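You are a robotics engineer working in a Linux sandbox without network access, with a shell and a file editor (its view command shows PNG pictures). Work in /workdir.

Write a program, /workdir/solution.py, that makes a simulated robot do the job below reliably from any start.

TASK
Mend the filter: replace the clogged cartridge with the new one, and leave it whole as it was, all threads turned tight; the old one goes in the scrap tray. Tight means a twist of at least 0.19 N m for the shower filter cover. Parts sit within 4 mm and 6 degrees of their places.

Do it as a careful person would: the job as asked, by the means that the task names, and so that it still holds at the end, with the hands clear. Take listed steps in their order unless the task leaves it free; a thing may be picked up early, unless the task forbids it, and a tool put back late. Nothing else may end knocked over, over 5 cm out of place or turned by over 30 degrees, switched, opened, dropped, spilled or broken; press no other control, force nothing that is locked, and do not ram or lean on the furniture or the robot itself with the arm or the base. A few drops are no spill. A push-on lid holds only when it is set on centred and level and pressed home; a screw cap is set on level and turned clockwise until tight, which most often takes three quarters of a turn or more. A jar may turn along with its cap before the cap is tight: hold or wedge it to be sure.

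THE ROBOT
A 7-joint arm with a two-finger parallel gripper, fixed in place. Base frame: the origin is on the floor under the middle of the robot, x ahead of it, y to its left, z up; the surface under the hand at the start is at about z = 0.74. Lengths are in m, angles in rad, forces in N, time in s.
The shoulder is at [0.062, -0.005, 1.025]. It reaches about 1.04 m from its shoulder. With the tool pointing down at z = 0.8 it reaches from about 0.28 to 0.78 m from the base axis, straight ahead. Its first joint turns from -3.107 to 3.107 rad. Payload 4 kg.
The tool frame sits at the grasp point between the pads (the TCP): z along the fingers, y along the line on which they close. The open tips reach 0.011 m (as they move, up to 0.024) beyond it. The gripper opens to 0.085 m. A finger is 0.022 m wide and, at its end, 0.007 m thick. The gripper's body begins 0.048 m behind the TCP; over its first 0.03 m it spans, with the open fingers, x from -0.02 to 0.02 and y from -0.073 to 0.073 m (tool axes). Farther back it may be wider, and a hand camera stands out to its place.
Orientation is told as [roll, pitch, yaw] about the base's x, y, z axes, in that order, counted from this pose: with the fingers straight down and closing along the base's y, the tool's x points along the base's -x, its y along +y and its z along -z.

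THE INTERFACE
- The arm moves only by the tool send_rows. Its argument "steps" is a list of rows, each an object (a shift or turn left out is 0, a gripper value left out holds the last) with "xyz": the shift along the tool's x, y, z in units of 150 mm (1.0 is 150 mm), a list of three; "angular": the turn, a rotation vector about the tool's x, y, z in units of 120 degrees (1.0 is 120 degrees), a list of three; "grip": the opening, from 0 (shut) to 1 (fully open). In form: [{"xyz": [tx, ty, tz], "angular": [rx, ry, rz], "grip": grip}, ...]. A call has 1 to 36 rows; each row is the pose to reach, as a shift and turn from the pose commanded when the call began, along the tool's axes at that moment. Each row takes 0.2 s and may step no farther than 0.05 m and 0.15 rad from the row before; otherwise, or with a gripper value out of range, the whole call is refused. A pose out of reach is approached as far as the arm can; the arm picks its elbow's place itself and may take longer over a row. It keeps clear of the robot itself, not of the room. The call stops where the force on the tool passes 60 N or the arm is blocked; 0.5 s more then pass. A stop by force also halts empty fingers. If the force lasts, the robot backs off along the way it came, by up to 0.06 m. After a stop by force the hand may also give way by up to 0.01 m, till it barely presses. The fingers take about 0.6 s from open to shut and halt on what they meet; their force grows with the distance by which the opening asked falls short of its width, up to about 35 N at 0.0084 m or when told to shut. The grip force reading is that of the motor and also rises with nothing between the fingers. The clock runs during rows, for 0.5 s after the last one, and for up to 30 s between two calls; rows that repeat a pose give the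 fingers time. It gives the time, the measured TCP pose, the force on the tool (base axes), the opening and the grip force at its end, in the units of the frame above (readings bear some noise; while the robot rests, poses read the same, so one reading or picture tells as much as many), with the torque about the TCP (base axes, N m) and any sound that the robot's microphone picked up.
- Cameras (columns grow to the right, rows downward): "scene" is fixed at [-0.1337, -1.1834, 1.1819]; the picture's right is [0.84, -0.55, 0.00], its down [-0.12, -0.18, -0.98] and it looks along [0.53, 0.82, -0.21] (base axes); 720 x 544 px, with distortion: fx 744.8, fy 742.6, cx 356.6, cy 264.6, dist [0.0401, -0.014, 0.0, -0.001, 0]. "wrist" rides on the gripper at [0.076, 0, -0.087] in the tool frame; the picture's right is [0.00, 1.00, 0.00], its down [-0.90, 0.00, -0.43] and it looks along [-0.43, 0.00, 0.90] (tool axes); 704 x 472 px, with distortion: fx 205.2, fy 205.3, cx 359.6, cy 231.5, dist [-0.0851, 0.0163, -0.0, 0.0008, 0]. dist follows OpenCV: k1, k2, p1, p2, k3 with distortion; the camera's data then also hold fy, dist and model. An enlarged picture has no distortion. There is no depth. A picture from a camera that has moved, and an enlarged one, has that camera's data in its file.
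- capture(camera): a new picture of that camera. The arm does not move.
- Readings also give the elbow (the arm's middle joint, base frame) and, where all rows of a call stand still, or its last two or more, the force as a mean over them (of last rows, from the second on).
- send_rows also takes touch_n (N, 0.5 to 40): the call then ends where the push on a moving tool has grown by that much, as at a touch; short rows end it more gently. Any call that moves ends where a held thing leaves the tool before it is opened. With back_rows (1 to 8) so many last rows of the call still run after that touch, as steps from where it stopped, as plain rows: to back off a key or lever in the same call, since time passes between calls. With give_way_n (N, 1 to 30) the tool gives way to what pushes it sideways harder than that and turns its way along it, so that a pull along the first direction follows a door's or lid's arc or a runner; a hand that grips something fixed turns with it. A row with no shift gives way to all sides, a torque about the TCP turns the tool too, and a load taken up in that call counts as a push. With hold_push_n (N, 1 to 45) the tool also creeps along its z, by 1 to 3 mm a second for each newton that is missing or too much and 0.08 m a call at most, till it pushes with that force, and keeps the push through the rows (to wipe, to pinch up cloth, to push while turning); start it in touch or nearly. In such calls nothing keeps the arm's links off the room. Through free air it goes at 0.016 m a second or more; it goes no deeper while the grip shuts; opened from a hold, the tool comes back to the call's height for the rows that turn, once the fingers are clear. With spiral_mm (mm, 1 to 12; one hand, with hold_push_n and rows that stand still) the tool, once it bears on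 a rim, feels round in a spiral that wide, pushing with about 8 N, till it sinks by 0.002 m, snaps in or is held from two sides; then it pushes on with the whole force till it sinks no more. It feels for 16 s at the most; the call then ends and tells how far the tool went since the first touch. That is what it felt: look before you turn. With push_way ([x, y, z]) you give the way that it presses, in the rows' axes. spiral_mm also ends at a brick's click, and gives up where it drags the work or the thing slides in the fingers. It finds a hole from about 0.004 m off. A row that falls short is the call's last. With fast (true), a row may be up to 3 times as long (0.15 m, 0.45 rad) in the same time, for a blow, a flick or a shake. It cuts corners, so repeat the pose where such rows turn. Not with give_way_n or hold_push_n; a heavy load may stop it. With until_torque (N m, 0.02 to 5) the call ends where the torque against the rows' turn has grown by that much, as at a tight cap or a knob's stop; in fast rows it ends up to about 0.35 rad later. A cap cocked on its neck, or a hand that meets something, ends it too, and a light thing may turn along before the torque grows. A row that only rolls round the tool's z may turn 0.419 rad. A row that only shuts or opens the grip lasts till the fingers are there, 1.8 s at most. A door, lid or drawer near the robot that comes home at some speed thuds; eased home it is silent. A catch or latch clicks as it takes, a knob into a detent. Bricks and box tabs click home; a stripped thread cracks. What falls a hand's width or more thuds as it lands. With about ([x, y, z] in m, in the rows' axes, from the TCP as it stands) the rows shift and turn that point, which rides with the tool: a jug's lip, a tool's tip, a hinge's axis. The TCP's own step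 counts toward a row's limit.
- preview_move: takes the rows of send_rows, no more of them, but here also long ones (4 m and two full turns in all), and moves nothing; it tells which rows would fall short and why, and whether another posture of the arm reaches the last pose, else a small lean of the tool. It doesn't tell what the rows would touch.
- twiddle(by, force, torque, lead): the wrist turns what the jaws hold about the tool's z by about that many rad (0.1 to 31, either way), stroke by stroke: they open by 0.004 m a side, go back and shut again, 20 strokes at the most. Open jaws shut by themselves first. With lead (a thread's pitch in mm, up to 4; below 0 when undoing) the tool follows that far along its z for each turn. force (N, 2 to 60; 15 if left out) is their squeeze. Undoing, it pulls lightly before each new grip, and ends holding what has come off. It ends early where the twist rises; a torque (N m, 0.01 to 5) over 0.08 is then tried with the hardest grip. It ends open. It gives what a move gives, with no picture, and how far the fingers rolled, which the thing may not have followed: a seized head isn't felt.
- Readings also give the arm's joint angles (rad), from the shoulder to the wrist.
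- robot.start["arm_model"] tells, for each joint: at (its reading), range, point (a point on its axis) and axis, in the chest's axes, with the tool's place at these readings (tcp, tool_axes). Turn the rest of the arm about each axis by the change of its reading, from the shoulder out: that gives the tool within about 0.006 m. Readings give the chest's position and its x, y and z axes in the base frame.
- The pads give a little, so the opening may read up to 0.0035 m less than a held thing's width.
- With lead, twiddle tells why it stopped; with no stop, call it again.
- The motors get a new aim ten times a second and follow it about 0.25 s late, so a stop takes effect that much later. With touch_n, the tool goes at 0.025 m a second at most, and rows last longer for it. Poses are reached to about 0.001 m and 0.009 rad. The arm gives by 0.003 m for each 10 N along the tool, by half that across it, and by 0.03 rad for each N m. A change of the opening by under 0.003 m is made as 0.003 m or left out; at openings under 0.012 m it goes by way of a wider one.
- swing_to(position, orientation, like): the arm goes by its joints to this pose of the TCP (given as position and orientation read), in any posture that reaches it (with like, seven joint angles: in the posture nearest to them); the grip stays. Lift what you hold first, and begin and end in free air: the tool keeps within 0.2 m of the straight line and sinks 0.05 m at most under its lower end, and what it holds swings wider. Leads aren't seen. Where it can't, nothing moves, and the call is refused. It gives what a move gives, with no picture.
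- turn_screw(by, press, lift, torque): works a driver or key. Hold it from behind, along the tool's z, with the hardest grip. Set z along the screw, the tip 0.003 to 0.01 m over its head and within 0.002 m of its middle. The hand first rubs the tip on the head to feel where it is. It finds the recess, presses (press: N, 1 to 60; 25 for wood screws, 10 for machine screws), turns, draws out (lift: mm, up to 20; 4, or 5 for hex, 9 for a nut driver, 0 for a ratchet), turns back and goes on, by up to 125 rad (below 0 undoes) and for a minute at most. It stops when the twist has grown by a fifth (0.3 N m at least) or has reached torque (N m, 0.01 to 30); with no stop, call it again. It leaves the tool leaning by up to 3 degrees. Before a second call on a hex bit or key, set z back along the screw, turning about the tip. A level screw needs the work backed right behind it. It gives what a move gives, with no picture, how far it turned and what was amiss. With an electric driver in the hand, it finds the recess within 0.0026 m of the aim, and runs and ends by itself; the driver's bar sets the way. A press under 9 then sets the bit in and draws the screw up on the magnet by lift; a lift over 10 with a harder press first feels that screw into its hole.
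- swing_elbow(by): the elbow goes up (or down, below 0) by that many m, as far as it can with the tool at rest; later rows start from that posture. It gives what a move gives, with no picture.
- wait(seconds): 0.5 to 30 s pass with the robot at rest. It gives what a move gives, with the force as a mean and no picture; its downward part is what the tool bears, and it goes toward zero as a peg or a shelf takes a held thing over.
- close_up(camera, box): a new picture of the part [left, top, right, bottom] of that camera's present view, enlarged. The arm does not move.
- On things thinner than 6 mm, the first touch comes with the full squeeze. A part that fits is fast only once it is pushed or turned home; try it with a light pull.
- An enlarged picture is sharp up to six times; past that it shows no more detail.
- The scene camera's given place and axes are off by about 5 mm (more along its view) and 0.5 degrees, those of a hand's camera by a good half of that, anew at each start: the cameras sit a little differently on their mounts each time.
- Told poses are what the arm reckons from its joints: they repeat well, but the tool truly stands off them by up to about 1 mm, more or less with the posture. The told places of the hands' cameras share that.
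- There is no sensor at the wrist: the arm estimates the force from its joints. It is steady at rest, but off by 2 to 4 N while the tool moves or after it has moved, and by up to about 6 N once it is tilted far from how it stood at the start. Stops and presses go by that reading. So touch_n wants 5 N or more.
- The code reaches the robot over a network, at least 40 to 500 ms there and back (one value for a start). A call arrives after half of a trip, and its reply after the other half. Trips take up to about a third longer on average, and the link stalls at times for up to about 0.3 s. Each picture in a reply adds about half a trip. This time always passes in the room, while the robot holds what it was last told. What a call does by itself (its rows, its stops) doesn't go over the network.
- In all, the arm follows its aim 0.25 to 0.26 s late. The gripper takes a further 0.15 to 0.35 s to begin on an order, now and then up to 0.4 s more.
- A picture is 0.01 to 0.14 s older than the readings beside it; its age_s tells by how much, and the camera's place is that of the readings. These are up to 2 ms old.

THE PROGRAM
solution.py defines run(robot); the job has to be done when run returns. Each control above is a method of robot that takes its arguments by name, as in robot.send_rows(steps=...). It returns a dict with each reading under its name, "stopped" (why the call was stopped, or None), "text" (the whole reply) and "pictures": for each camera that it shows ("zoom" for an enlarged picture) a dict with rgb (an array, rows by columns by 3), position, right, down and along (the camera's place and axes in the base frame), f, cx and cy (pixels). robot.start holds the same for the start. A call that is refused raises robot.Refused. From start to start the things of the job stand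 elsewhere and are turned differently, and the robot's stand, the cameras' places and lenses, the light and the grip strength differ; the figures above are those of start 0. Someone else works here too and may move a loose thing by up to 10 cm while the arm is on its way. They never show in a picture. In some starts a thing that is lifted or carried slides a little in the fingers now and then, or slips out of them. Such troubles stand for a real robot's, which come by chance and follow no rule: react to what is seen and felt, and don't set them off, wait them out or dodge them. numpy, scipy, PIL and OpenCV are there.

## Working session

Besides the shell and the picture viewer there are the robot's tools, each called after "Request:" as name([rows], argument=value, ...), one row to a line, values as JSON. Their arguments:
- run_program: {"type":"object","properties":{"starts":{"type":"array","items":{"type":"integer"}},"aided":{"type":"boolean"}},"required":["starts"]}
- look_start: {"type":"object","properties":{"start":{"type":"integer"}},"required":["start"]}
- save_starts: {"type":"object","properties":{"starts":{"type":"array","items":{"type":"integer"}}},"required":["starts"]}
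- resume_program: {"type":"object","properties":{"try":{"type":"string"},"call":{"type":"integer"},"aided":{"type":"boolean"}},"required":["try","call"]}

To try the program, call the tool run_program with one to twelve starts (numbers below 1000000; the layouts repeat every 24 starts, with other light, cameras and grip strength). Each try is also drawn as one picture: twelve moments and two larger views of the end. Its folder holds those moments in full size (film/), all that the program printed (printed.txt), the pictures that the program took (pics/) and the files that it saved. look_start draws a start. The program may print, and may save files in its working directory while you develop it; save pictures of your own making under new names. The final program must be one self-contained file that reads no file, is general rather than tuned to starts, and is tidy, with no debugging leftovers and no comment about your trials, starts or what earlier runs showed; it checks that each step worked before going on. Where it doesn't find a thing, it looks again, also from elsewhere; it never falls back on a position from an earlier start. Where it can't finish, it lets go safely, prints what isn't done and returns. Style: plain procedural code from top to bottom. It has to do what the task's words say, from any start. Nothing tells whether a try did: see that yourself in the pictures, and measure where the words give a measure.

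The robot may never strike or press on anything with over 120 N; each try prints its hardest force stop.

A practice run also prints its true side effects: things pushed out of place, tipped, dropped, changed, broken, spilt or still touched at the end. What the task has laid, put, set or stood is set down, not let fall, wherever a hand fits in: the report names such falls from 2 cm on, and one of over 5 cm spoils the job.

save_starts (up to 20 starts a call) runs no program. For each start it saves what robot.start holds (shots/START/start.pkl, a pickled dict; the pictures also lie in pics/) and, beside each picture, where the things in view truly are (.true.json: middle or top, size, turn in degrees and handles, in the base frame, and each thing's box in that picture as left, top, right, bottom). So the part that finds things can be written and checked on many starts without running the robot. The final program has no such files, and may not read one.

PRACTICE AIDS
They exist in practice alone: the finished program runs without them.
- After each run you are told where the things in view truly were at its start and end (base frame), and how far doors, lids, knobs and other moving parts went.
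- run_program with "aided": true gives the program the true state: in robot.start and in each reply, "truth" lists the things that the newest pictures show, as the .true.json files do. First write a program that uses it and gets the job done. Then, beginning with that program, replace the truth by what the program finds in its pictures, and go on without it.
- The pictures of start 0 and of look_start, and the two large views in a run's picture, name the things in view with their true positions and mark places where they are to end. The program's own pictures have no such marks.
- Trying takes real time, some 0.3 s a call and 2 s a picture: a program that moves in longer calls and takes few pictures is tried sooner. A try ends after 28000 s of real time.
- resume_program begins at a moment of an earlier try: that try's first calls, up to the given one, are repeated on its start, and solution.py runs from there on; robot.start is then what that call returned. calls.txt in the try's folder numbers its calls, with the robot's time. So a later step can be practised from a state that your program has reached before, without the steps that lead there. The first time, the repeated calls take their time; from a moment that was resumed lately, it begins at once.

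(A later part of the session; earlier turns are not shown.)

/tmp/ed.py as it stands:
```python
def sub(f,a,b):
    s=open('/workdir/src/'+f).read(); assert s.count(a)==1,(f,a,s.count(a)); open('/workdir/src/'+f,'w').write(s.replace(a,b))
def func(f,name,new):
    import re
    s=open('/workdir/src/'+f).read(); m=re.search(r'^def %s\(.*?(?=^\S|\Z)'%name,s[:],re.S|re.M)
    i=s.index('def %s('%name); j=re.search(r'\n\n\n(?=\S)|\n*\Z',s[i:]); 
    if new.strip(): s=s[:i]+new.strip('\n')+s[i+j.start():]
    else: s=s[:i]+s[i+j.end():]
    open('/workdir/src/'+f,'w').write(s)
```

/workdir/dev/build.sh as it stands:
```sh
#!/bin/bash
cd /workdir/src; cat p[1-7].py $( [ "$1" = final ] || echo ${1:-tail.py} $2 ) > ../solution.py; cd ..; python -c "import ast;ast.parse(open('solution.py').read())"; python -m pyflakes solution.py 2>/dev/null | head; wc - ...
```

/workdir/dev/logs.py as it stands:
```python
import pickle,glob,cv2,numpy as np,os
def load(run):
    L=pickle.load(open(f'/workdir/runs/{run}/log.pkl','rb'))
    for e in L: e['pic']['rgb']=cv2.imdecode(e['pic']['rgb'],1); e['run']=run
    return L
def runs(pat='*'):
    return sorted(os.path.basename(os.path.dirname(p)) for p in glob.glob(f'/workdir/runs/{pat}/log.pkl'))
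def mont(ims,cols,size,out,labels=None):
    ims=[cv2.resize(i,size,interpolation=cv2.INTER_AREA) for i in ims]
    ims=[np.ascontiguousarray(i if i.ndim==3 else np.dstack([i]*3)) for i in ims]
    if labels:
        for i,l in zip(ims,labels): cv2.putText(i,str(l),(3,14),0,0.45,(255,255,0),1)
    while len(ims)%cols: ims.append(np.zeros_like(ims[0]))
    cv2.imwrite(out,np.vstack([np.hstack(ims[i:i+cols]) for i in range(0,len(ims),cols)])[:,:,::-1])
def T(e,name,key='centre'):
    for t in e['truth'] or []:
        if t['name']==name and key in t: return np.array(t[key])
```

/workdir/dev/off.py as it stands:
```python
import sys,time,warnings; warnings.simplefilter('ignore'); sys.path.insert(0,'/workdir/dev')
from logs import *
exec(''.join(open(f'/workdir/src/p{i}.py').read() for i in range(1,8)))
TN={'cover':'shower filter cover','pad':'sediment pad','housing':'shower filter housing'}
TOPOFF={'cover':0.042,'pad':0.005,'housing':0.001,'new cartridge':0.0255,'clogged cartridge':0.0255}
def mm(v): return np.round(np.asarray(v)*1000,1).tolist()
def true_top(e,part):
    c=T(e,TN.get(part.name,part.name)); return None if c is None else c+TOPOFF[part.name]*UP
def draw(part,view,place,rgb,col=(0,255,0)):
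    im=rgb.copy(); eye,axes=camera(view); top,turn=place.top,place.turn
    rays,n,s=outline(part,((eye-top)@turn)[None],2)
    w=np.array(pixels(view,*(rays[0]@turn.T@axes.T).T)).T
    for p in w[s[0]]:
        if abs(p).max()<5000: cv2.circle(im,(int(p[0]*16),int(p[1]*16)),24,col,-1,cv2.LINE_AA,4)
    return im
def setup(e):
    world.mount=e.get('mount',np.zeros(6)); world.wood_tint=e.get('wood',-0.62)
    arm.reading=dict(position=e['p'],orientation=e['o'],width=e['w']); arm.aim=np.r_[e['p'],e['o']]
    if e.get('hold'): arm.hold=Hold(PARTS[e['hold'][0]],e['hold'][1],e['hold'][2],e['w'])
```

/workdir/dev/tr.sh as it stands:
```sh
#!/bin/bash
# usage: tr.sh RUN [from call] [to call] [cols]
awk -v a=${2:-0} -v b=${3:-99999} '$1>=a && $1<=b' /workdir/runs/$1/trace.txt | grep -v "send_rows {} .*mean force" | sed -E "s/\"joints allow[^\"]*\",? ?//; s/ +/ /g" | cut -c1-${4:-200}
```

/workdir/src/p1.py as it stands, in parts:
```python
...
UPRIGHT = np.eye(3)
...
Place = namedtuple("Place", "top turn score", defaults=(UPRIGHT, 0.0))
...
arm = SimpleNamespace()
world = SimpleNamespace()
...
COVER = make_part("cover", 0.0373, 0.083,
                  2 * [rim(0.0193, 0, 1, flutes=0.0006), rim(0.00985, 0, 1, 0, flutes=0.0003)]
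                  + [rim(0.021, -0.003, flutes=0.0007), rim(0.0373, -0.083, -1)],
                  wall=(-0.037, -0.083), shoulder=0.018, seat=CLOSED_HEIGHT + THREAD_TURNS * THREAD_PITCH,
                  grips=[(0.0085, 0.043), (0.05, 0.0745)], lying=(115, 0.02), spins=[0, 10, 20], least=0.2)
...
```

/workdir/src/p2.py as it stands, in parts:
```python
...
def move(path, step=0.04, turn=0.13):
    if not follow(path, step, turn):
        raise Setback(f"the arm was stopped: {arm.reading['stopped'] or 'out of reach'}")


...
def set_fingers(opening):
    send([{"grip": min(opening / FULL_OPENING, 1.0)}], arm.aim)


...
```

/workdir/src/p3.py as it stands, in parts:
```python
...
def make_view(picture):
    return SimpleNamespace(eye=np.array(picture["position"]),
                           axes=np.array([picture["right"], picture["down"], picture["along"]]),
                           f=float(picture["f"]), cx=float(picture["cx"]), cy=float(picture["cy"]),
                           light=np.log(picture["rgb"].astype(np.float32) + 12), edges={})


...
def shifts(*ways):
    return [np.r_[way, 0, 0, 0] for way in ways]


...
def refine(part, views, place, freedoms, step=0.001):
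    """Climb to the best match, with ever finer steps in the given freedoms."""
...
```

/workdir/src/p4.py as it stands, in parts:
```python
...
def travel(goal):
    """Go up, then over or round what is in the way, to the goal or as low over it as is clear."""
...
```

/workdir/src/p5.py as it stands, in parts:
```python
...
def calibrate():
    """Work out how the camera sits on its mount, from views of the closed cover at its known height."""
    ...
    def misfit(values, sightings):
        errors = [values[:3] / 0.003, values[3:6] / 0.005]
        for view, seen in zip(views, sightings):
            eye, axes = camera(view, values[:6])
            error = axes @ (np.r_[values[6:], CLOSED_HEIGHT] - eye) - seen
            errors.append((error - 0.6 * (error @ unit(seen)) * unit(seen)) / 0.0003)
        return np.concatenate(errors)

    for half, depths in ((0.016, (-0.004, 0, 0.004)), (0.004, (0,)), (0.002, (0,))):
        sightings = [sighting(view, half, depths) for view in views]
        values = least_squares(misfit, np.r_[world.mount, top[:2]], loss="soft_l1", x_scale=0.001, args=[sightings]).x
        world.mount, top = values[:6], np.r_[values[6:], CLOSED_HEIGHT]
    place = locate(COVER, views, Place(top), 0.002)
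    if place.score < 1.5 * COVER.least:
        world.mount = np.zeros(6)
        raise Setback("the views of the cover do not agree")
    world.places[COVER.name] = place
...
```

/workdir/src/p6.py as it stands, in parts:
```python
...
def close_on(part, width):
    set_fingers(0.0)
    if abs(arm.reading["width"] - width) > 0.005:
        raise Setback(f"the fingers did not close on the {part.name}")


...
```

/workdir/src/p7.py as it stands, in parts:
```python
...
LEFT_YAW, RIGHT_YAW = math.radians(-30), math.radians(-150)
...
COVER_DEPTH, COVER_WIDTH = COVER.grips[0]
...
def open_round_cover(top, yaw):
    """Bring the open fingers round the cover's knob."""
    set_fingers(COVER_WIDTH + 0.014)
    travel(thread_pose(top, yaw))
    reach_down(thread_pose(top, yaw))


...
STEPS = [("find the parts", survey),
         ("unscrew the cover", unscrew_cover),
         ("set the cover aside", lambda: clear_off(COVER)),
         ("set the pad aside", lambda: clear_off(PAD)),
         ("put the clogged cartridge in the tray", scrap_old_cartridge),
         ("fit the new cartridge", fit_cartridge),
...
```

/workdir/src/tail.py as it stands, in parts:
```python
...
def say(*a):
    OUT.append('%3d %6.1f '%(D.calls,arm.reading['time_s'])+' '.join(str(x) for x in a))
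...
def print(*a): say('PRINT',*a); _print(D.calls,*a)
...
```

Request:
run_program(starts=[24,25,26,27,28,29,30,31,32,33], aided=true)

```text
start 24: the program ran to its end; ended at 85 s after 46 calls; force stops 0; side effects: none; picture: runs/025_start24/film.png
truly, at the start (base frame, m): new cartridge middle [0.517, -0.099, 0.773], turned 66.0 degrees; shower filter cover middle [0.615, -0.05, 0.827], turned -90.0 degrees; scrap tray top [0.62, 0.27, 0.744], turned -90.0 degrees
truly, at the end (base frame, m): new cartridge middle [0.517, -0.099, 0.773], turned 66.0 degrees; shower filter cover middle [0.615, -0.05, 0.827], turned -90.0 degrees; scrap tray top [0.62, 0.27, 0.744], turned -90.0 degrees; shower filter housing middle [0.615, -0.05, 0.772], turned -90.0 degrees; scrap tray middle [0.62, 0.27, 0.755], turned -90.0 degrees
46 The filter is mended.
 46   85.2 end real 129 cpu 21

start 25: the program ran to its end; ended at 68 s after 46 calls; force stops 0; side effects: none; picture: runs/025_start25/film.png
truly, at the start (base frame, m): new cartridge middle [0.5, 0.017, 0.773], turned -44.0 degrees; shower filter cover middle [0.615, 0.05, 0.827], turned -90.0 degrees; scrap tray top [0.62, 0.37, 0.744], turned -90.0 degrees; scrap tray middle [0.62, 0.37, 0.755], turned -90.0 degrees
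truly, at the end (base frame, m): new cartridge middle [0.5, 0.017, 0.773], turned -44.0 degrees; shower filter cover middle [0.615, 0.05, 0.827], turned -90.0 degrees; scrap tray top [0.62, 0.37, 0.744], turned -90.0 degrees; shower filter housing middle [0.615, 0.05, 0.772], turned -90.0 degrees; scrap tray middle [0.62, 0.37, 0.755], turned -90.0 degrees
46 The filter is mended.
 46   67.8 end real 112 cpu 22

start 26: the program ran to its end; ended at 78 s after 46 calls; force stops 0; side effects: none; picture: runs/025_start26/film.png
truly, at the start (base frame, m): new cartridge middle [0.73, -0.298, 0.773], turned -86.0 degrees; shower filter cover middle [0.715, -0.1, 0.827], turned -90.0 degrees; scrap tray top [0.72, 0.22, 0.744], turned -90.0 degrees; scrap tray middle [0.72, 0.22, 0.755], turned -90.0 degrees; shower filter housing middle [0.715, -0.1, 0.772], turned -90.0 degrees
truly, at the end (base frame, m): new cartridge middle [0.73, -0.298, 0.773], turned -86.0 degrees; shower filter cover middle [0.715, -0.1, 0.827], turned -90.0 degrees; scrap tray top [0.72, 0.22, 0.744], turned -90.0 degrees; shower filter housing middle [0.715, -0.1, 0.772], turned -90.0 degrees; scrap tray middle [0.72, 0.22, 0.755], turned -90.0 degrees
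46 The filter is mended.
 46   78.1 end real 121 cpu 21

start 27: the program ran to its end; ended at 82 s after 46 calls; force stops 0; side effects: none; picture: runs/025_start27/film.png
truly, at the start (base frame, m): new cartridge middle [0.644, -0.258, 0.773], turned 30.0 degrees; shower filter cover middle [0.715, -0.05, 0.827], turned -90.0 degrees; scrap tray top [0.72, 0.27, 0.744], turned -90.0 degrees
truly, at the end (base frame, m): new cartridge middle [0.644, -0.258, 0.773], turned 30.0 degrees; shower filter cover middle [0.715, -0.05, 0.827], turned -90.0 degrees; scrap tray top [0.72, 0.27, 0.744], turned -90.0 degrees; shower filter housing middle [0.715, -0.05, 0.772], turned -90.0 degrees; scrap tray middle [0.72, 0.27, 0.755], turned -90.0 degrees
46 The filter is mended.
 46   81.5 end real 129 cpu 21

start 28: the program ran to its end; ended at 80 s after 46 calls; force stops 0; side effects: none; picture: runs/025_start28/film.png
truly, at the start (base frame, m): new cartridge middle [0.77, 0.113, 0.773], turned 159.0 degrees; shower filter cover middle [0.565, 0.0, 0.827], turned -90.0 degrees; scrap tray top [0.57, 0.32, 0.744], turned -90.0 degrees; shower filter housing middle [0.565, 0.0, 0.772], turned -90.0 degrees; leaflet middle [0.721, -0.275, 0.873], turned -90.0 degrees; scrap tray middle [0.57, 0.32, 0.755], turned -90.0 degrees
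truly, at the end (base frame, m): new cartridge middle [0.77, 0.113, 0.773], turned 159.0 degrees; shower filter cover middle [0.565, 0.0, 0.827], turned -90.0 degrees; scrap tray top [0.57, 0.32, 0.744], turned -90.0 degrees; shower filter housing middle [0.565, 0.0, 0.772], turned -90.0 degrees; scrap tray middle [0.57, 0.32, 0.755], turned -90.0 degrees
46 The filter is mended.
 46   80.3 end real 121 cpu 21

start 29: the program ran to its end; ended at 88 s after 46 calls; force stops 0; side effects: none; picture: runs/025_start29/film.png
truly, at the start (base frame, m): new cartridge middle [0.591, -0.076, 0.773], turned -145.0 degrees; shower filter cover middle [0.615, 0.05, 0.827], turned -90.0 degrees; scrap tray top [0.62, 0.37, 0.744], turned -90.0 degrees; shower filter housing middle [0.615, 0.05, 0.772], turned -90.0 degrees; leaflet middle [0.765, -0.218, 0.873], turned -87.0 degrees
truly, at the end (base frame, m): new cartridge middle [0.591, -0.076, 0.773], turned -145.0 degrees; shower filter cover middle [0.615, 0.05, 0.827], turned -90.0 degrees; scrap tray top [0.62, 0.37, 0.744], turned -90.0 degrees; shower filter housing middle [0.615, 0.05, 0.772], turned -90.0 degrees; scrap tray middle [0.62, 0.37, 0.755], turned -90.0 degrees
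46 The filter is mended.
 46   87.9 end real 131 cpu 21

start 30: the program ran to its end; ended at 69 s after 46 calls; force stops 0; side effects: none; picture: runs/025_start30/film.png
truly, at the start (base frame, m): new cartridge middle [0.63, -0.12, 0.773], turned 95.0 degrees; shower filter cover middle [0.665, 0.05, 0.827], turned -90.0 degrees; scrap tray top [0.67, 0.37, 0.744], turned -90.0 degrees
truly, at the end (base frame, m): new cartridge middle [0.63, -0.12, 0.773], turned 95.0 degrees; shower filter cover middle [0.665, 0.05, 0.827], turned -90.0 degrees; scrap tray top [0.67, 0.37, 0.744], turned -90.0 degrees; shower filter housing middle [0.665, 0.05, 0.772], turned -90.0 degrees; scrap tray middle [0.67, 0.37, 0.755], turned -90.0 degrees
46 The filter is mended.
 46   69.1 end real 122 cpu 21

start 31: the program ran to its end; ended at 79 s after 46 calls; force stops 0; side effects: none; picture: runs/025_start31/film.png
truly, at the start (base frame, m): new cartridge middle [0.596, -0.091, 0.773], turned -49.0 degrees; shower filter cover middle [0.715, -0.05, 0.827], turned -90.0 degrees; scrap tray top [0.72, 0.27, 0.744], turned -90.0 degrees; shower filter housing middle [0.715, -0.05, 0.772], turned -90.0 degrees; leaflet middle [0.86, -0.33, 0.873], turned -86.0 degrees
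truly, at the end (base frame, m): new cartridge middle [0.596, -0.091, 0.773], turned -49.0 degrees; shower filter cover middle [0.715, -0.05, 0.827], turned -90.0 degrees; scrap tray top [0.72, 0.27, 0.744], turned -90.0 degrees; shower filter housing middle [0.715, -0.05, 0.772], turned -90.0 degrees; scrap tray middle [0.72, 0.27, 0.755], turned -90.0 degrees
46 The filter is mended.
 46   78.6 end real 126 cpu 22

start 32: the program ran to its end; ended at 72 s after 46 calls; force stops 0; side effects: none; picture: runs/025_start32/film.png
truly, at the start (base frame, m): new cartridge middle [0.625, -0.056, 0.773], turned -122.0 degrees; shower filter cover middle [0.715, 0.05, 0.827], turned -90.0 degrees; scrap tray top [0.72, 0.37, 0.744], turned -90.0 degrees
truly, at the end (base frame, m): new cartridge middle [0.625, -0.056, 0.773], turned -122.0 degrees; shower filter cover middle [0.715, 0.05, 0.827], turned -90.0 degrees; scrap tray top [0.72, 0.37, 0.744], turned -90.0 degrees; shower filter housing middle [0.715, 0.05, 0.772], turned -90.0 degrees; scrap tray middle [0.72, 0.37, 0.755], turned -90.0 degrees
46 The filter is mended.
 46   72.3 end real 112 cpu 21

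start 33: the program ran to its end; ended at 76 s after 46 calls; force stops 0; side effects: none; picture: runs/025_start33/film.png
truly, at the start (base frame, m): new cartridge middle [0.507, -0.023, 0.773], turned -145.0 degrees; shower filter cover middle [0.615, 0.05, 0.827], turned -90.0 degrees; scrap tray top [0.62, 0.37, 0.744], turned -90.0 degrees; leaflet middle [0.776, -0.238, 0.873], turned -89.0 degrees; shower filter housing middle [0.615, 0.05, 0.772], turned -90.0 degrees
truly, at the end (base frame, m): new cartridge middle [0.507, -0.023, 0.773], turned -145.0 degrees; shower filter cover middle [0.615, 0.05, 0.827], turned -90.0 degrees; scrap tray top [0.62, 0.37, 0.744], turned -90.0 degrees; shower filter housing middle [0.615, 0.05, 0.772], turned -90.0 degrees; scrap tray middle [0.62, 0.37, 0.755], turned -90.0 degrees
46 The filter is mended.
 46   76.0 end real 126 cpu 21
```

```bash
cd /workdir && for r in runs/025*; do echo $r; grep -E "calib|fit |PRINT Try|MOVED" $r/trace.txt | sed -E 's/true tilt 0//; s/ +/ /g' | cut -c1-150; done
```

```text
runs/025_start24
 23 52.5 calib cover [614.7, -50.7, 869.0] tilt 0.0 sc 0.44 err [-0.3, -0.7, 0.0] mount [-0.6, 0.5, -2.6, 0.1, 1.0, -1.6]
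 33 68.8 fit cover [614.7, -50.8, 868.4] tilt 0.0 sc 0.51 err [-0.3, -0.8, -0.6] 
 39 75.0 fit new cartridge [517.0, -99.5, 798.1] tilt 0.0 sc 0.69 err [-0.0, -0.5, -0.4] 
 45 81.5 fit scrap tray [619.9, 269.4, 768.8] tilt 0.0 sc 0.68 err [-0.1, -0.6]
runs/025_start25
 23 40.1 calib cover [613.9, 50.1, 869.0] tilt 0.0 sc 0.39 err [-1.1, 0.1, 0.0] mount [0.2, -1.5, 7.3, -0.4, 1.0, -2.6]
 33 54.6 fit cover [613.9, 49.8, 868.2] tilt 0.0 sc 0.44 err [-1.1, -0.2, -0.8] 
 39 59.6 fit new cartridge [499.5, 17.4, 798.5] tilt 0.0 sc 0.72 err [-0.5, 0.4, -0.0] 
 45 64.4 fit scrap tray [618.6, 370.1, 769.1] tilt 0.0 sc 0.64 err [-1.4, 0.1]
runs/025_start26
 23 42.2 calib cover [713.9, -99.0, 869.0] tilt 0.0 sc 0.44 err [-1.1, 1.0, 0.0] mount [-0.8, -1.2, 1.7, -1.3, 2.0, -1.9]
 33 58.2 fit cover [713.7, -99.0, 868.6] tilt 0.0 sc 0.53 err [-1.3, 1.0, -0.4] 
 39 68.0 fit new cartridge [728.5, -296.6, 798.7] tilt 0.0 sc 0.73 err [-1.5, 1.4, 0.2] 
 45 74.2 fit scrap tray [718.4, 220.5, 769.0] tilt 0.0 sc 0.63 err [-1.6, 0.5]
runs/025_start27
 23 45.6 calib cover [714.0, -50.1, 869.0] tilt 0.0 sc 0.42 err [-1.0, -0.1, 0.0] mount [1.2, -1.8, 5.5, -2.0, -4.1, 4.0]
 33 62.6 fit cover [713.8, -50.3, 868.8] tilt 0.0 sc 0.47 err [-1.2, -0.3, -0.2] 
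 39 69.6 fit new cartridge [643.2, -258.2, 798.5] tilt 0.0 sc 0.68 err [-0.8, -0.2, -0.0] 
 45 77.5 fit scrap tray [718.9, 269.8, 769.2] tilt 0.0 sc 0.66 err [-1.1, -0.2]
runs/025_start28
 23 43.9 calib cover [566.5, -0.2, 869.0] tilt 0.0 sc 0.43 err [1.5, -0.2, 0.0] mount [1.4, 0.6, -3.7, 0.2, -1.5, 1.8]
 33 59.3 fit cover [566.2, -0.3, 868.8] tilt 0.0 sc 0.47 err [1.2, -0.3, -0.2] 
 39 69.0 fit new cartridge [771.8, 112.1, 798.9] tilt 0.0 sc 0.66 err [1.8, -0.9, 0.4] 
 45 75.9 fit scrap tray [571.4, 319.6, 769.1] tilt 0.0 sc 0.67 err [1.4, -0.4]
runs/025_start29
 23 54.1 calib cover [614.2, 50.3, 869.0] tilt 0.0 sc 0.41 err [-0.8, 0.3, 0.0] mount [0.6, -0.1, 1.6, -0.5, -0.8, 1.2]
 33 70.2 fit cover [614.4, 50.1, 868.8] tilt 0.0 sc 0.44 err [-0.6, 0.1, -0.2] 
 39 76.4 fit new cartridge [590.1, -75.5, 798.5] tilt 0.0 sc 0.72 err [-0.9, 0.5, 0.0] 
 45 83.3 fit scrap tray [622.1, 370.4, 769.1] tilt 0.0 sc 0.53 err [2.1, 0.4]
runs/025_start30
 23 39.8 calib cover [664.4, 50.1, 869.0] tilt 0.0 sc 0.44 err [-0.6, 0.1, 0.0] mount [-0.3, -1.0, 4.4, -0.9, -1.0, 2.7]
 33 54.2 fit cover [664.7, 50.1, 869.1] tilt 0.0 sc 0.46 err [-0.3, 0.1, 0.1] 
 39 59.5 fit new cartridge [630.0, -119.5, 798.6] tilt 0.0 sc 0.70 err [0.0, 0.5, 0.1] 
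 45 65.5 fit scrap tray [669.1, 370.0, 769.0] tilt 0.0 sc 0.71 err [-0.9, 0.0]
runs/025_start31
 23 49.6 calib cover [716.2, -49.7, 869.0] tilt 0.0 sc 0.42 err [1.2, 0.3, 0.0] mount [-1.3, 2.1, 1.4, 1.6, 1.8, -1.4]
 33 64.3 fit cover [715.8, -50.0, 868.2] tilt 0.0 sc 0.48 err [0.8, 0.0, -0.8] 
 39 69.3 fit new cartridge [596.5, -91.3, 797.4] tilt 0.0 sc 0.63 err [0.5, -0.3, -1.1] 
 45 74.9 fit scrap tray [720.5, 270.6, 768.4] tilt 0.0 sc 0.64 err [0.5, 0.6]
runs/025_start32
 23 41.8 calib cover [715.6, 50.9, 869.0] tilt 0.0 sc 0.43 err [0.6, 0.9, 0.0] mount [-2.0, 0.7, 7.4, 2.0, -0.5, 3.2]
 33 57.1 fit cover [715.6, 50.9, 869.4] tilt 0.0 sc 0.48 err [0.6, 0.9, 0.4] 
 39 62.2 fit new cartridge [625.1, -54.5, 798.6] tilt 0.0 sc 0.69 err [0.1, 1.5, 0.1] 
 45 68.5 fit scrap tray [720.8, 371.1, 769.2] tilt 0.0 sc 0.67 err [0.8, 1.1]
runs/025_start33
 23 48.7 calib cover [615.7, 49.4, 869.0] tilt 0.0 sc 0.41 err [0.7, -0.6, 0.0] mount [-0.6, -0.0, 4.6, -0.6, -0.3, 1.3]
 33 62.4 fit cover [615.9, 49.3, 868.5] tilt 0.0 sc 0.49 err [0.9, -0.7, -0.5] 
 39 67.2 fit new cartridge [507.8, -23.6, 798.0] tilt 0.0 sc 0.68 err [0.8, -0.6, -0.5] 
 45 72.5 fit scrap tray [620.5, 369.5, 768.6] tilt 0.0 sc 0.67 err [0.5, -0.5]
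```

```bash
cd /workdir && cat > /tmp/e.py <<'EOF'
exec(open('/tmp/ed.py').read())
sub('p5.py','((0.016, (-0.004, 0, 0.004)), (0.004, (0,)), (0.002, (0,)))','((0.016, np.linspace(-0.01, 0.01, 5)), (0.004, [0]), (0.002, [0]))')
sub('p5.py','values[:3] / 0.003, values[3:6]','values[:3] / (0.003, 0.003, 0.006), values[3:6]')
EOF
python /tmp/e.py; cat > dev/f3.py <<'EOF'
exec(open('/workdir/dev/off.py').read())
rng=np.random.default_rng(1)
for run in runs('025*'):
  LL=load(run); L=[e for e in LL if 11<e['tag']<=23]; m0=LL[-1]['mount']
  for dz in (-0.013,0.013):
    d=np.r_[rng.normal(0,0.003,2),dz]-m0[:3]
    def mv(e):
        v=make_view(e['pic']); v.eye=v.eye-d@v.axes; return v
    t=true_top(L[0],COVER); t0=time.time(); it=iter(L)
    hover_view=lambda *a: mv(next(it))
    world.mount=np.zeros(6); world.places={'cover':Place(t+(0.004,-0.004,0))}
    try: p=calibrate()
    except Setback as e: print(run,dz,e); continue
    L2=[e for e in LL if e['tag']>23][2:4]
    f=refine(COVER,[mv(e) for e in L2],p,shifts(*UPRIGHT))
    print(run,dz,mm(p.top-t),round(p.score,2),mm(world.mount[:3]-d-m0[:3]),'check',mm(f.top-true_top(L2[0],COVER)),round(f.score,2),'%.1fs'%(time.time()-t0))
EOF
python dev/f3.py
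```

```text
025_start24 -0.013 [-0.3, -0.7, 0.0] 0.44 [-0.2, -0.1, 0.0] check [-0.4, -0.8, -0.6] 0.5 5.2s
025_start24 0.013 [-0.3, -0.7, 0.0] 0.44 [-0.1, 0.3, 0.1] check [-0.3, -0.8, -0.6] 0.51 5.4s
025_start25 -0.013 [-1.1, 0.1, 0.0] 0.39 [-0.2, -0.2, 0.1] check [-1.1, -0.1, -0.9] 0.44 5.3s
025_start25 0.013 [-1.1, 0.1, 0.0] 0.39 [0.2, -0.2, 0.1] check [-1.1, -0.1, -0.9] 0.44 5.0s
025_start26 -0.013 [-1.2, 1.0, 0.0] 0.44 [-0.2, -0.2, 0.0] check [-1.3, 1.0, -0.4] 0.53 5.1s
025_start26 0.013 [-1.2, 0.9, 0.0] 0.45 [-0.1, -0.2, -0.1] check [-1.3, 1.1, -0.2] 0.53 4.9s
025_start27 -0.013 [-1.0, -0.1, 0.0] 0.41 [0.3, -0.1, 0.2] check [-1.1, -0.3, -0.4] 0.46 4.9s
025_start27 0.013 [-1.0, -0.1, 0.0] 0.41 [0.3, -0.3, 0.0] check [-1.1, -0.3, -0.2] 0.46 5.1s
025_start28 -0.013 [1.4, -0.2, 0.0] 0.43 [0.1, 0.1, -0.1] check [1.2, -0.3, -0.2] 0.46 5.1s
025_start28 0.013 [1.5, -0.2, 0.0] 0.42 [0.3, 0.1, 0.1] check [1.2, -0.4, -0.5] 0.46 5.2s
025_start29 -0.013 [-0.7, 0.3, 0.0] 0.41 [0.1, 0.0, 0.0] check [-0.6, 0.1, -0.2] 0.44 5.2s
025_start29 0.013 [-0.7, 0.3, 0.0] 0.42 [-0.2, -0.2, -0.1] check [-0.7, 0.1, -0.2] 0.44 5.0s
025_start30 -0.013 [-0.5, 0.1, 0.0] 0.43 [0.2, 0.2, 0.3] check [-0.3, 0.1, 0.0] 0.46 5.2s
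025_start30 0.013 [-0.6, 0.1, 0.0] 0.43 [0.0, 0.0, 0.2] check [-0.3, 0.1, 0.0] 0.46 5.3s
025_start31 -0.013 [1.2, 0.2, 0.0] 0.41 [-0.2, 0.1, 0.1] check [0.8, 0.1, -0.8] 0.47 5.9s
025_start31 0.013 [1.1, 0.2, 0.0] 0.41 [-0.3, 0.3, 0.0] check [0.9, -0.0, -0.8] 0.47 4.9s
025_start32 -0.013 [0.6, 0.9, 0.0] 0.42 [-0.0, -0.2, 0.0] check [0.6, 0.9, 0.2] 0.48 5.3s
025_start32 0.013 [0.6, 0.9, 0.0] 0.42 [-0.2, -0.1, 0.0] check [0.6, 0.9, 0.4] 0.48 5.3s
025_start33 -0.013 [0.7, -0.6, 0.0] 0.4 [-0.0, 0.2, 0.2] check [0.7, -0.8, -0.6] 0.48 5.6s
025_start33 0.013 [0.7, -0.5, 0.0] 0.41 [-0.1, -0.1, -0.0] check [0.7, -0.7, -0.5] 0.48 5.3s
```

```bash
cd /workdir && dev/tr.sh 024_start4 190 600 250 | cut -c1-250
```

```text
194 358.9 fit clogged cartridge [565.8, 0.3, 830.4] tilt 0.0 sc 0.55 err [-0.2, 0.3, -0.1] true tilt 0
195 358.9 grip clogged cartridge [565.8, 0.3, 826.4] [0.0, 0.0, -90.0] lean 0
204 372.9 gauge clogged cartridge [565.1, 1.4, 867.2] tilt 0.4 sc 0.46 err [-1.0, 1.2, -0.3] true tilt 0 off [0.9, -0.6, -4.6] lean 0.5 w 0.0539
207 380.0 carried [569.1, 320.2, 803.0] [569.8, 319.4, 833.6] [0.0, 1.0, -90.0]
209 380.0 gauge clogged cartridge [569.2, 319.7, 837.4] tilt 0.5 sc 0.53 err [-0.8, 0.5, -1.1] true tilt 0 off [0.5, -0.4, -4.2] lean 1.1 w 0.0539
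211 382.3 send_rows {'touch_n': 5} [0.5695, 0.3203, 0.7984] [-0.002, 0.022, -1.572] F [0.9, -2.0, -0.9] T [0.38, 0.17, -0.17] w 0.0539 ["stopped in row 12: the force on the tool changed by as much as was asked; the commanded pose now lies on the row'
211 385.2 touch excess -0.3
220 392.9 fit clogged cartridge [569.1, 320.5, 802.3] tilt 0.2 sc 0.58 err [-0.9, 0.5, -0.2] true tilt 0
226 397.3 fit scrap tray [569.4, 320.0, 769.4] tilt 0.0 sc 0.60 err [-0.6, -0.0]
226 397.3 == fit the new cartridge real 441 cpu 36
236 410.6 fit housing [564.6, 0.3, 772.3] tilt 0.0 sc 0.70 err [-0.4, 0.3, -0.7] true tilt 0
242 419.0 fit new cartridge [769.4, 113.5, 798.5] tilt 0.0 sc 0.66 err [-0.6, 0.5, 0.0] true tilt 0
243 419.0 grip new cartridge [767.2, 114.1, 794.3] [-0.0, -10.0, -15.0] lean -10
252 433.3 gauge new cartridge [768.1, 114.1, 836.3] tilt 0.4 sc 0.61 err [-1.7, 1.0, -0.2] true tilt 0 off [-1.5, 0.5, -3.9] lean -9.5 w 0.0536
254 438.5 carried [564.6, 0.3, 831.0] [564.1, 1.1, 862.7] [0.0, -9.0, -90.0]
255 438.5 gauge new cartridge [563.8, -0.7, 867.0] tilt 0.4 sc 0.47 err [-0.2, 1.1, -0.5] true tilt 0 off [-2.0, -0.5, -3.4] lean -9.2 w 0.0536
258 441.4 send_rows {'touch_n': 5} [0.5659, 0.0021, 0.8471] [0.005, -0.162, -1.569] F [0.6, -1.0, -1.8] T [0.33, 0.01, -0.17] w 0.0536 ["stopped in row 6: the force on the tool changed by as much as was asked; the commanded pose now lies on the row's
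258 443.3 touch excess 19.7
259 443.3 send_rows {'hold_push_n': 8, 'spiral_mm': 4, 'push_way': [0.16129234122838743, -0.004934512803074595, 0.9868943364132057]} [0.5681, 0.0013, 0.839] [-0.018, -0.159, -1.588] F [-8.1, 1.6, 6.8] T [0.23, 0.73, -0.07] w 0.0536 ['the tool went si
260 460.6 send_rows {'touch_n': 5} [0.5682, 0.0008, 0.8388] [-0.018, -0.161, -1.586] F [-0.7, -0.3, -0.1] T [0.02, 0.25, -0.19] w 0.0536 ["stopped in row 2: the force on the tool changed by as much as was asked; the commanded pose now lies on the row
260 461.6 PRINT Trying to fit the new cartridge: the new cartridge did not come down to its place.
263 464.7 gauge new cartridge [567.5, -0.8, 867.3] tilt 1.5 sc 0.49 err [-0.9, 0.7, -0.2] true tilt 2 off [-2.3, -0.7, -3.6] lean -10.3 w 0.0536
265 468.6 carried [699.6, 15.3, 799.0] [700.4, 17.0, 833.0] [0.0, -10.0, -90.0]
266 468.6 gauge new cartridge [700.0, 16.2, 837.1] tilt 0.3 sc 0.58 err [-0.9, 1.2, -0.4] true tilt 1 off [-2.0, -0.5, -4.1] lean -10.3 w 0.0536
270 472.9 send_rows {'touch_n': 5} [0.6995, 0.0157, 0.7948] [-0.002, -0.178, -1.571] F [1.3, -1.5, -0.4] T [0.27, 0.29, -0.05] w 0.0536 ["stopped in row 13: the force on the tool changed by as much as was asked; the commanded pose now lies on the row
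270 476.1 touch excess 0.2
285 494.8 fit housing [564.9, 0.6, 772.4] tilt 0.0 sc 0.69 err [-1.1, 0.6, -0.6] true tilt 0
291 502.4 fit new cartridge [698.9, 13.6, 798.8] tilt 0.1 sc 0.70 err [-1.2, 0.7, 0.3] true tilt 0
292 502.4 grip new cartridge [698.9, 14.8, 794.8] [-0.0, -5.0, -92.0] lean -5
301 517.3 gauge new cartridge [698.3, 14.6, 837.1] tilt 0.4 sc 0.60 err [-0.8, 1.4, -0.4] true tilt 0 off [-1.0, -0.6, -4.1] lean -4.5 w 0.0536
303 521.1 carried [564.9, 0.6, 831.0] [565.5, 1.3, 862.8] [0.0, -4.0, -90.0]
304 521.1 gauge new cartridge [564.8, 1.3, 866.3] tilt 0.5 sc 0.49 err [-0.3, 1.1, -0.2] true tilt 0 off [-1.4, -0.5, -3.8] lean -4.2 w 0.0536
308 525.3 send_rows {'touch_n': 5} [0.5658, 0.0018, 0.827] [0.002, -0.073, -1.567] F [0.3, -0.8, -0.1] T [0.25, 0.06, -0.04] w 0.0536 ["stopped in row 12: the force on the tool changed by as much as was asked; the commanded pose now lies on the row's
308 528.2 touch excess -0.1
317 536.1 fit new cartridge [565.3, 0.1, 830.4] tilt 0.1 sc 0.58 err [-0.7, 0.1, -0.1] true tilt 0
317 536.1 == fit the pad real 572 cpu 45
327 548.8 fit new cartridge [565.3, -0.0, 830.5] tilt 0.1 sc 0.61 err [-0.7, -0.0, 0.0] true tilt 0
333 555.0 fit pad [504.8, 119.6, 749.9] tilt 0.3 sc 0.65 err [-1.2, 0.6, -0.1] true tilt 0
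334 555.0 grip pad [504.7, 119.6, 762.9] [0.0, -0.0, -97.0] lean 0
346 574.3 gauge pad [504.2, 120.5, 787.3] tilt 0.7 sc 0.64 err [-0.8, 1.5, 0.3] true tilt 0 off [1.3, -0.7, 13.2] lean 0.3 w 0.0473
348 574.3 send_rows {} [0.5337, 0.0639, 0.8571] [0.005, 0.002, -1.634] F [1.8, -2.2, -1.1] T [0.46, 0.34, -0.27] w 0.036 ['stopped in row 7: the held thing left the tool; the commanded pose is now the measured one']
348 576.7 carry SETBACK the pad slipped out of the fingers
348 576.7 PRINT Trying to fit the pad: the pad slipped out of the fingers.
359 593.5 search ['pad [528.0, 72.5, 749.5] tilt 0.0 sc 0.74 err [-1.0, 0.5, -0.5] true tilt 0', 'pad [564.0, 38.3, 859.0] tilt 30.0 sc 0.13 err [37.0, -32.2, 109.7] true tilt 0', 'pad [564.1, 40.6, 868.0] tilt 30.0 sc 0.12 err [36.7, -33.4, 118.7] t
365 601.0 fit pad [528.0, 72.8, 749.6] tilt 0.0 sc 0.68 err [-1.0, 0.8, -0.4] true tilt 0
371 608.7 fit pad [528.1, 73.0, 749.4] tilt 0.0 sc 0.66 err [-0.9, 1.0, -0.6] true tilt 0
377 613.4 fit new cartridge [565.3, 0.2, 830.3] tilt 0.1 sc 0.59 err [-0.7, 0.2, -0.2] true tilt 0
383 620.8 fit pad [528.1, 72.7, 748.9] tilt 0.0 sc 0.60 err [-0.9, 0.7, -1.1] true tilt 0
384 620.8 grip pad [528.1, 72.7, 761.9] [0.0, 0.0, -60.0] lean 0
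394 638.0 gauge pad [526.8, 73.7, 788.8] tilt 0.4 sc 0.63 err [-1.2, 1.6, -0.2] true tilt 0 off [1.0, -0.8, 11.6] lean 0.3 w 0.0458
397 643.2 carried [565.3, 0.2, 841.0] [566.0, -0.8, 869.4] [0.0, 0.0, -90.0]
398 643.2 gauge pad [564.9, -0.1, 857.8] tilt 0.2 sc 0.63 err [-1.1, 1.9, -0.2] true tilt 0 off [1.0, -0.9, 11.6] lean 0.3 w 0.0458
400 644.8 send_rows {'touch_n': 8} [0.5659, -0.0007, 0.8526] [0.0, 0.002, -1.571] F [0.2, -1.0, 0.4] T [0.19, -0.05, -0.16] w 0.0458 ["stopped in row 7: the force on the tool changed by as much as was asked; the commanded pose now lies on the row's l
400 646.8 touch excess -0.0
411 657.3 fit pad [565.6, -0.7, 840.7] tilt 0.2 sc 0.66 err [-0.4, 0.3, -0.3] true tilt 0
411 657.3 == set the cover on real 690 cpu 55
421 669.6 fit cover [504.9, -134.7, 823.1] tilt 0.1 sc 0.42 err [-0.2, 0.3, -0.9] true tilt 0
427 674.5 fit pad [565.6, -0.9, 840.7] tilt 0.2 sc 0.62 err [-0.4, 0.1, -0.3] true tilt 0
433 679.4 fit cover [504.7, -134.8, 823.1] tilt 0.1 sc 0.43 err [-0.3, 0.2, -0.9] true tilt 0
434 679.4 grip cover [504.7, -134.8, 827.6] [-0.0, 0.0, -86.0] lean 0
444 694.6 gauge cover [503.9, -134.8, 861.0] tilt 0.1 sc 0.51 err [-1.2, 0.2, -0.0] true tilt 0 off [-0.1, -0.6, 4.7] lean 0.2 w 0.0437
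446 699.8 carried [564.9, 0.6, 875.0] [565.5, 0.7, 938.5] [0.0, 0.0, -90.0]
447 699.8 gauge cover [564.5, 0.3, 933.9] tilt 0.2 sc 0.46 err [-0.4, 0.4, -0.1] true tilt 0 off [-0.5, -0.5, 4.4] lean -0.0 w 0.0427
451 704.7 send_rows {'touch_n': 5} [0.5653, 0.0003, 0.8799] [-0.003, -0.003, -1.574] F [1.3, -0.8, -0.5] T [0.52, 0.27, -0.08] w 0.0427 ["stopped in row 17: the force on the tool changed by as much as was asked; the commanded pose now lies on the row
451 708.8 touch excess 0.5
460 716.2 fit cover [564.9, 0.5, 874.7] tilt 0.2 sc 0.47 err [-1.2, 0.4, -0.3] true tilt 0
460 716.2 == screw the cover tight real 755 cpu 64
470 728.0 fit cover [564.8, 0.5, 875.3] tilt 0.2 sc 0.48 err [-1.3, 0.4, 0.3] true tilt 0
489 776.5 send_rows {'until_torque': 0.3} [0.5654, 0.0008, 0.8764] [0.007, 0.0, -2.365] F [0.3, -2.0, -0.3] T [0.35, -0.03, -0.12] w 0.0427 ['stopped in row 16: the torque grew by the amount asked; the commanded pose is now the measured one']
498 791.1 fit cover [564.5, 0.5, 872.0] tilt 0.2 sc 0.47 err [-0.6, 0.4, -1.0] true tilt 0
498 791.1 PRINT Trying to screw the cover tight: the cover has not run down its thread.
510 805.6 fit cover [564.4, 0.7, 872.4] tilt 0.2 sc 0.47 err [-0.7, 0.5, -0.6] true tilt 0
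541 894.5 send_rows {'until_torque': 0.3} [0.5648, 0.0001, 0.8723] [0.009, 0.004, -0.641] F [1.0, -2.3, -0.3] T [0.48, 0.18, -0.2] w 0.0441 ['stopped in row 3: the torque grew by the amount asked; the commanded pose is now the measured one']
550 904.4 fit cover [564.4, 0.5, 868.8] tilt 0.2 sc 0.48 err [-0.7, 0.4, -1.2] true tilt 0
566 928.6 PRINT The cover is tightened with 0.52 N m.
567 930.8 PRINT The filter is mended.
567 930.8 end real 1008 cpu 71
```

```bash
cd /workdir && awk '$1>=258 && $1<=260' runs/024_start4/trace.txt | cut -c1-700; grep -h "touch excess" runs/02[1-4]*/trace.txt | awk '{print $5}' | tr '\n' ' '; ls runs/024_start4/film | head -30; sed -n 255,262p runs/024_start4/calls.txt | cut -c1-300
```

```text
258  441.4     send_rows {'touch_n': 5} [0.5659, 0.0021, 0.8471] [0.005, -0.162, -1.569] F [0.6, -1.0, -1.8] T [0.33, 0.01, -0.17] w 0.0536 ["stopped in row 6: the force on the tool changed by as much as was asked; the commanded pose now lies on the row's line, as far along as the tool got"]
258  443.3 touch excess 19.7
259  443.3     send_rows {'hold_push_n': 8, 'spiral_mm': 4, 'push_way': [0.16129234122838743, -0.004934512803074595, 0.9868943364132057]} [0.5681, 0.0013, 0.839] [-0.018, -0.159, -1.588] F [-8.1, 1.6, 6.8] T [0.23, 0.73, -0.07] w 0.0536 ['the tool went since the first touch: [0.0019, -0.0009, -0.008]']
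260  460.6     send_rows {'touch_n': 5} [0.5682, 0.0008, 0.8388] [-0.018, -0.161, -1.586] F [-0.7, -0.3, -0.1] T [0.02, 0.25, -0.19] w 0.0536 ["stopped in row 2: the force on the tool changed by as much as was asked; the commanded pose now lies on the row's line, as far along as the tool got"]
260  461.6 PRINT Trying to fit the new cartridge: the new cartridge did not come down to its place.
1.3 1.6 -0.1 0.2 -0.8 1.1 -0.6 0.9 0.5 -0.2 39.7 48.0 47.5 -0.0 0.1 -0.6 -1.8 0.2 -0.2 0.0 0.0 -0.3 19.7 0.2 -0.1 -0.0 0.5 00_0s.png
01_57s.png
02_80s.png
03_115s.png
04_175s.png
05_221s.png
06_310s.png
07_388s.png
08_539s.png
09_744s.png
10_827s.png
11_931s.png
255 438.7 s close_up
256 440.2 s send_rows
257 441.4 s send_rows
258 443.3 s send_rows
259 460.6 s send_rows
260 461.6 s send_rows
261 463.5 s send_rows
262 464.7 s send_rows
```

```bash
cd /workdir && cat > src/x_strip.py <<'EOF'
def strip():
    top=world.places[COVER.name].top
    open_round_cover(top, LEFT_YAW)
    say('idle',arm.reading['ft_torque'])
    close_on(COVER, COVER_WIDTH)
    say('closed',arm.reading['ft_torque'],arm.reading['finger_force'])
    for i in range(30):
        move(arm.aim - np.r_[0, 0, 0, 0, 0, 0.02 if i<15 else 0.05])
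        say('aim %.3f'%arm.aim[5],arm.reading['orientation'][2],arm.reading['ft_torque'],arm.reading['width'],'crack' in arm.reading['text'])
    set_fingers(COVER_WIDTH + 0.014)
    say('open',arm.reading['ft_torque'])
    travel(arm.aim)
STEPS[:]=[STEPS[0],('strip',strip)]
EOF
dev/build.sh tail.py x_strip.py
```

```text
1302 solution.py
```

Request:
run_program(starts=[34,35], aided=true)

```text
start 34: the program ran to its end; ended at 107 s after 67 calls; force stops 0; side effects: none; picture: runs/026_start34/film.png
truly, at the start (base frame, m): new cartridge middle [0.571, -0.103, 0.773], turned -73.0 degrees; shower filter cover middle [0.665, -0.1, 0.827], turned -90.0 degrees; scrap tray top [0.67, 0.22, 0.744], turned -90.0 degrees; scrap tray middle [0.67, 0.22, 0.755], turned -90.0 degrees; shower filter housing middle [0.665, -0.1, 0.772], turned -90.0 degrees
truly, at the end (base frame, m): new cartridge middle [0.571, -0.103, 0.773], turned -73.0 degrees; shower filter cover middle [0.665, -0.1, 0.827], turned -94.0 degrees; scrap tray top [0.67, 0.22, 0.744], turned -90.0 degrees; shower filter housing middle [0.665, -0.1, 0.772], turned -94.0 degrees; scrap tray middle [0.67, 0.22, 0.755], turned -90.0 degrees
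67 The filter is mended.
 67  106.6 end real 134 cpu 20

start 35: the program ran to its end; ended at 113 s after 68 calls; force stops 0; side effects: none; picture: runs/026_start35/film.png
truly, at the start (base frame, m): new cartridge middle [0.607, -0.181, 0.773], turned -103.0 degrees; shower filter cover middle [0.715, 0.05, 0.827], turned -90.0 degrees; scrap tray top [0.72, 0.37, 0.744], turned -90.0 degrees
truly, at the end (base frame, m): new cartridge middle [0.607, -0.181, 0.773], turned -103.0 degrees; shower filter cover middle [0.715, 0.05, 0.827], turned -94.0 degrees; scrap tray top [0.72, 0.37, 0.744], turned -90.0 degrees; shower filter housing middle [0.715, 0.05, 0.772], turned -94.0 degrees; scrap tray middle [0.72, 0.37, 0.755], turned -90.0 degrees
68 The filter is mended.
 68  112.6 end real 135 cpu 20
```

```bash
cd /workdir && for r in runs/026*; do grep -E "calib|idle|closed|aim|open|sound|crack" $r/trace.txt | cut -c1-130; done
```

```text
 23   40.8 calib cover [664.6, -100.7, 869.0] tilt 0.0 sc 0.43 err [-0.4, -0.7, 0.0] true tilt 0 mount [-0.5, -3.7, 0.4, -2.2, 1.5
 32   62.0 idle [-0.08, 0.16, 0.04]
 33   63.9 closed [-0.04, 0.2, 0.15] 26.3
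 34   65.1 aim -0.544 -0.545 [-0.09, 0.15, 0.14] 0.0439 False
 35   66.3 aim -0.564 -0.565 [-0.04, 0.23, 0.17] 0.0439 False
 36   67.5 aim -0.584 -0.583 [0.13, 0.57, 0.16] 0.0439 False
 37   68.7 aim -0.604 -0.597 [0.09, 0.32, 0.4] 0.0439 False
 38   69.9 aim -0.624 -0.611 [0.3, 0.19, 0.64] 0.0439 False
 39   71.1 aim -0.644 -0.633 [0.1, 0.27, 0.59] 0.0439 False
 40   72.3 aim -0.664 -0.656 [0.06, 0.38, 0.48] 0.0439 False
 41   73.5 aim -0.684 -0.675 [0.03, 0.46, 0.43] 0.0436 False
 42   74.8 aim -0.704 -0.693 [0.12, 0.55, 0.42] 0.0436 False
 43   76.0 aim -0.724 -0.719 [0.17, 0.43, 0.4] 0.0436 False
 44   77.2 aim -0.744 -0.735 [0.04, 0.28, 0.36] 0.0436 False
 45   78.4 aim -0.764 -0.757 [0.0, 0.42, 0.3] 0.0432 False
 46   79.6 aim -0.784 -0.782 [0.01, 0.08, 0.23] 0.0432 False
 47   80.8 aim -0.804 -0.805 [0.02, 0.19, 0.26] 0.0428 False
 48   82.1 aim -0.824 -0.82 [-0.07, 0.21, 0.22] 0.0428 False
 49   83.3 aim -0.874 -0.859 [-0.06, 0.15, 0.48] 0.0424 False
 50   84.5 aim -0.924 -0.9 [0.13, 0.37, 0.8] 0.0428 False
 51   85.7 aim -0.974 -0.956 [0.01, 0.17, 0.74] 0.0432 False
 52   86.9 aim -1.024 -1.004 [0.03, 0.06, 0.63] 0.0436 False
 53   88.1 aim -1.074 -1.056 [0.21, 0.29, 0.65] 0.0439 False
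 54   89.3 aim -1.124 -1.108 [0.04, 0.26, 0.52] 0.0439 False
 55   90.5 aim -1.174 -1.162 [0.16, 0.23, 0.46] 0.0439 False
 56   91.8 aim -1.224 -1.213 [0.19, 0.37, 0.49] 0.0436 False
 57   93.0 aim -1.274 -1.264 [0.19, 0.06, 0.4] 0.0436 False
 58   94.2 aim -1.324 -1.323 [0.07, 0.29, 0.18] 0.0428 False
 59   95.4 aim -1.374 -1.365 [0.02, 0.13, 0.41] 0.0424 False
 60   96.6 aim -1.424 -1.403 [-0.04, 0.04, 0.66] 0.0428 False
 61   97.8 aim -1.474 -1.454 [-0.03, 0.37, 0.81] 0.0432 False
 62   99.0 aim -1.524 -1.51 [-0.22, 0.28, 0.7] 0.0436 False
 63  100.3 aim -1.574 -1.561 [-0.01, 0.57, 0.76] 0.0436 False
 64  101.5 open [-0.11, 0.32, 0.11]
 23   49.0 calib cover [715.0, 50.8, 869.0] tilt 0.0 sc 0.44 err [-0.0, 0.8, 0.0] true tilt 0 mount [1.6, -2.4, 0.2, -0.2, -0.7, 0
 33   70.2 idle [0.09, -0.16, 0.13]
 34   71.8 closed [0.09, -0.24, 0.13] 36.0
 35   73.0 aim -0.544 -0.539 [0.41, -0.27, 0.14] 0.044 False
 36   74.1 aim -0.564 -0.557 [0.39, -0.58, 0.09] 0.044 False
 37   75.3 aim -0.584 -0.579 [0.29, -0.41, 0.09] 0.044 False
 38   76.5 aim -0.604 -0.59 [0.25, -0.29, 0.29] 0.044 False
 39   77.6 aim -0.624 -0.604 [0.26, -0.38, 0.67] 0.044 False
 40   78.8 aim -0.644 -0.623 [0.19, -0.48, 0.67] 0.044 False
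 41   79.9 aim -0.664 -0.649 [0.26, -0.47, 0.55] 0.044 False
 42   81.1 aim -0.684 -0.667 [0.28, -0.37, 0.54] 0.044 False
 43   82.2 aim -0.704 -0.693 [0.31, -0.32, 0.47] 0.0435 False
 44   83.4 aim -0.724 -0.707 [0.28, -0.3, 0.53] 0.0435 False
 45   84.5 aim -0.744 -0.735 [0.02, -0.12, 0.44] 0.0435 False
 46   85.7 aim -0.764 -0.752 [-0.01, -0.01, 0.48] 0.0432 False
 47   86.9 aim -0.784 -0.775 [0.12, -0.27, 0.4] 0.0432 False
 48   88.0 aim -0.804 -0.798 [0.21, -0.4, 0.34] 0.0432 False
 49   89.2 aim -0.824 -0.819 [0.29, -0.47, 0.36] 0.0429 False
 50   90.3 aim -0.874 -0.857 [0.59, -0.5, 0.59] 0.0424 False
 51   91.5 aim -0.924 -0.895 [0.27, -0.13, 0.91] 0.0429 False
 52   92.7 aim -0.974 -0.942 [0.11, -0.17, 1.0] 0.0432 False
 53   93.8 aim -1.024 -0.998 [0.05, -0.17, 0.81] 0.0435 False
 54   95.0 aim -1.074 -1.054 [0.1, -0.53, 0.75] 0.044 False
 55   96.1 aim -1.124 -1.101 [0.26, -0.15, 0.76] 0.044 False
 56   97.3 aim -1.174 -1.156 [0.28, -0.51, 0.55] 0.044 False
 57   98.4 aim -1.224 -1.209 [0.06, -0.52, 0.48] 0.0435 False
 58   99.6 aim -1.274 -1.26 [0.15, -0.51, 0.29] 0.0435 False
 59  100.8 aim -1.324 -1.314 [-0.01, -0.34, 0.05] 0.0432 False
 60  101.9 aim -1.374 -1.36 [-0.04, -0.11, 0.21] 0.0429 False
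 61  103.0 aim -1.424 -1.398 [-0.21, -0.22, 0.51] 0.0429 False
 62  104.2 aim -1.474 -1.44 [0.14, 0.0, 0.78] 0.0429 False
 63  105.4 aim -1.524 -1.499 [0.07, -0.21, 0.7] 0.0435 False
 64  106.5 aim -1.574 -1.548 [-0.08, -0.02, 0.69] 0.0435 False
 65  107.7 open [-0.03, -0.26, 0.03]
```

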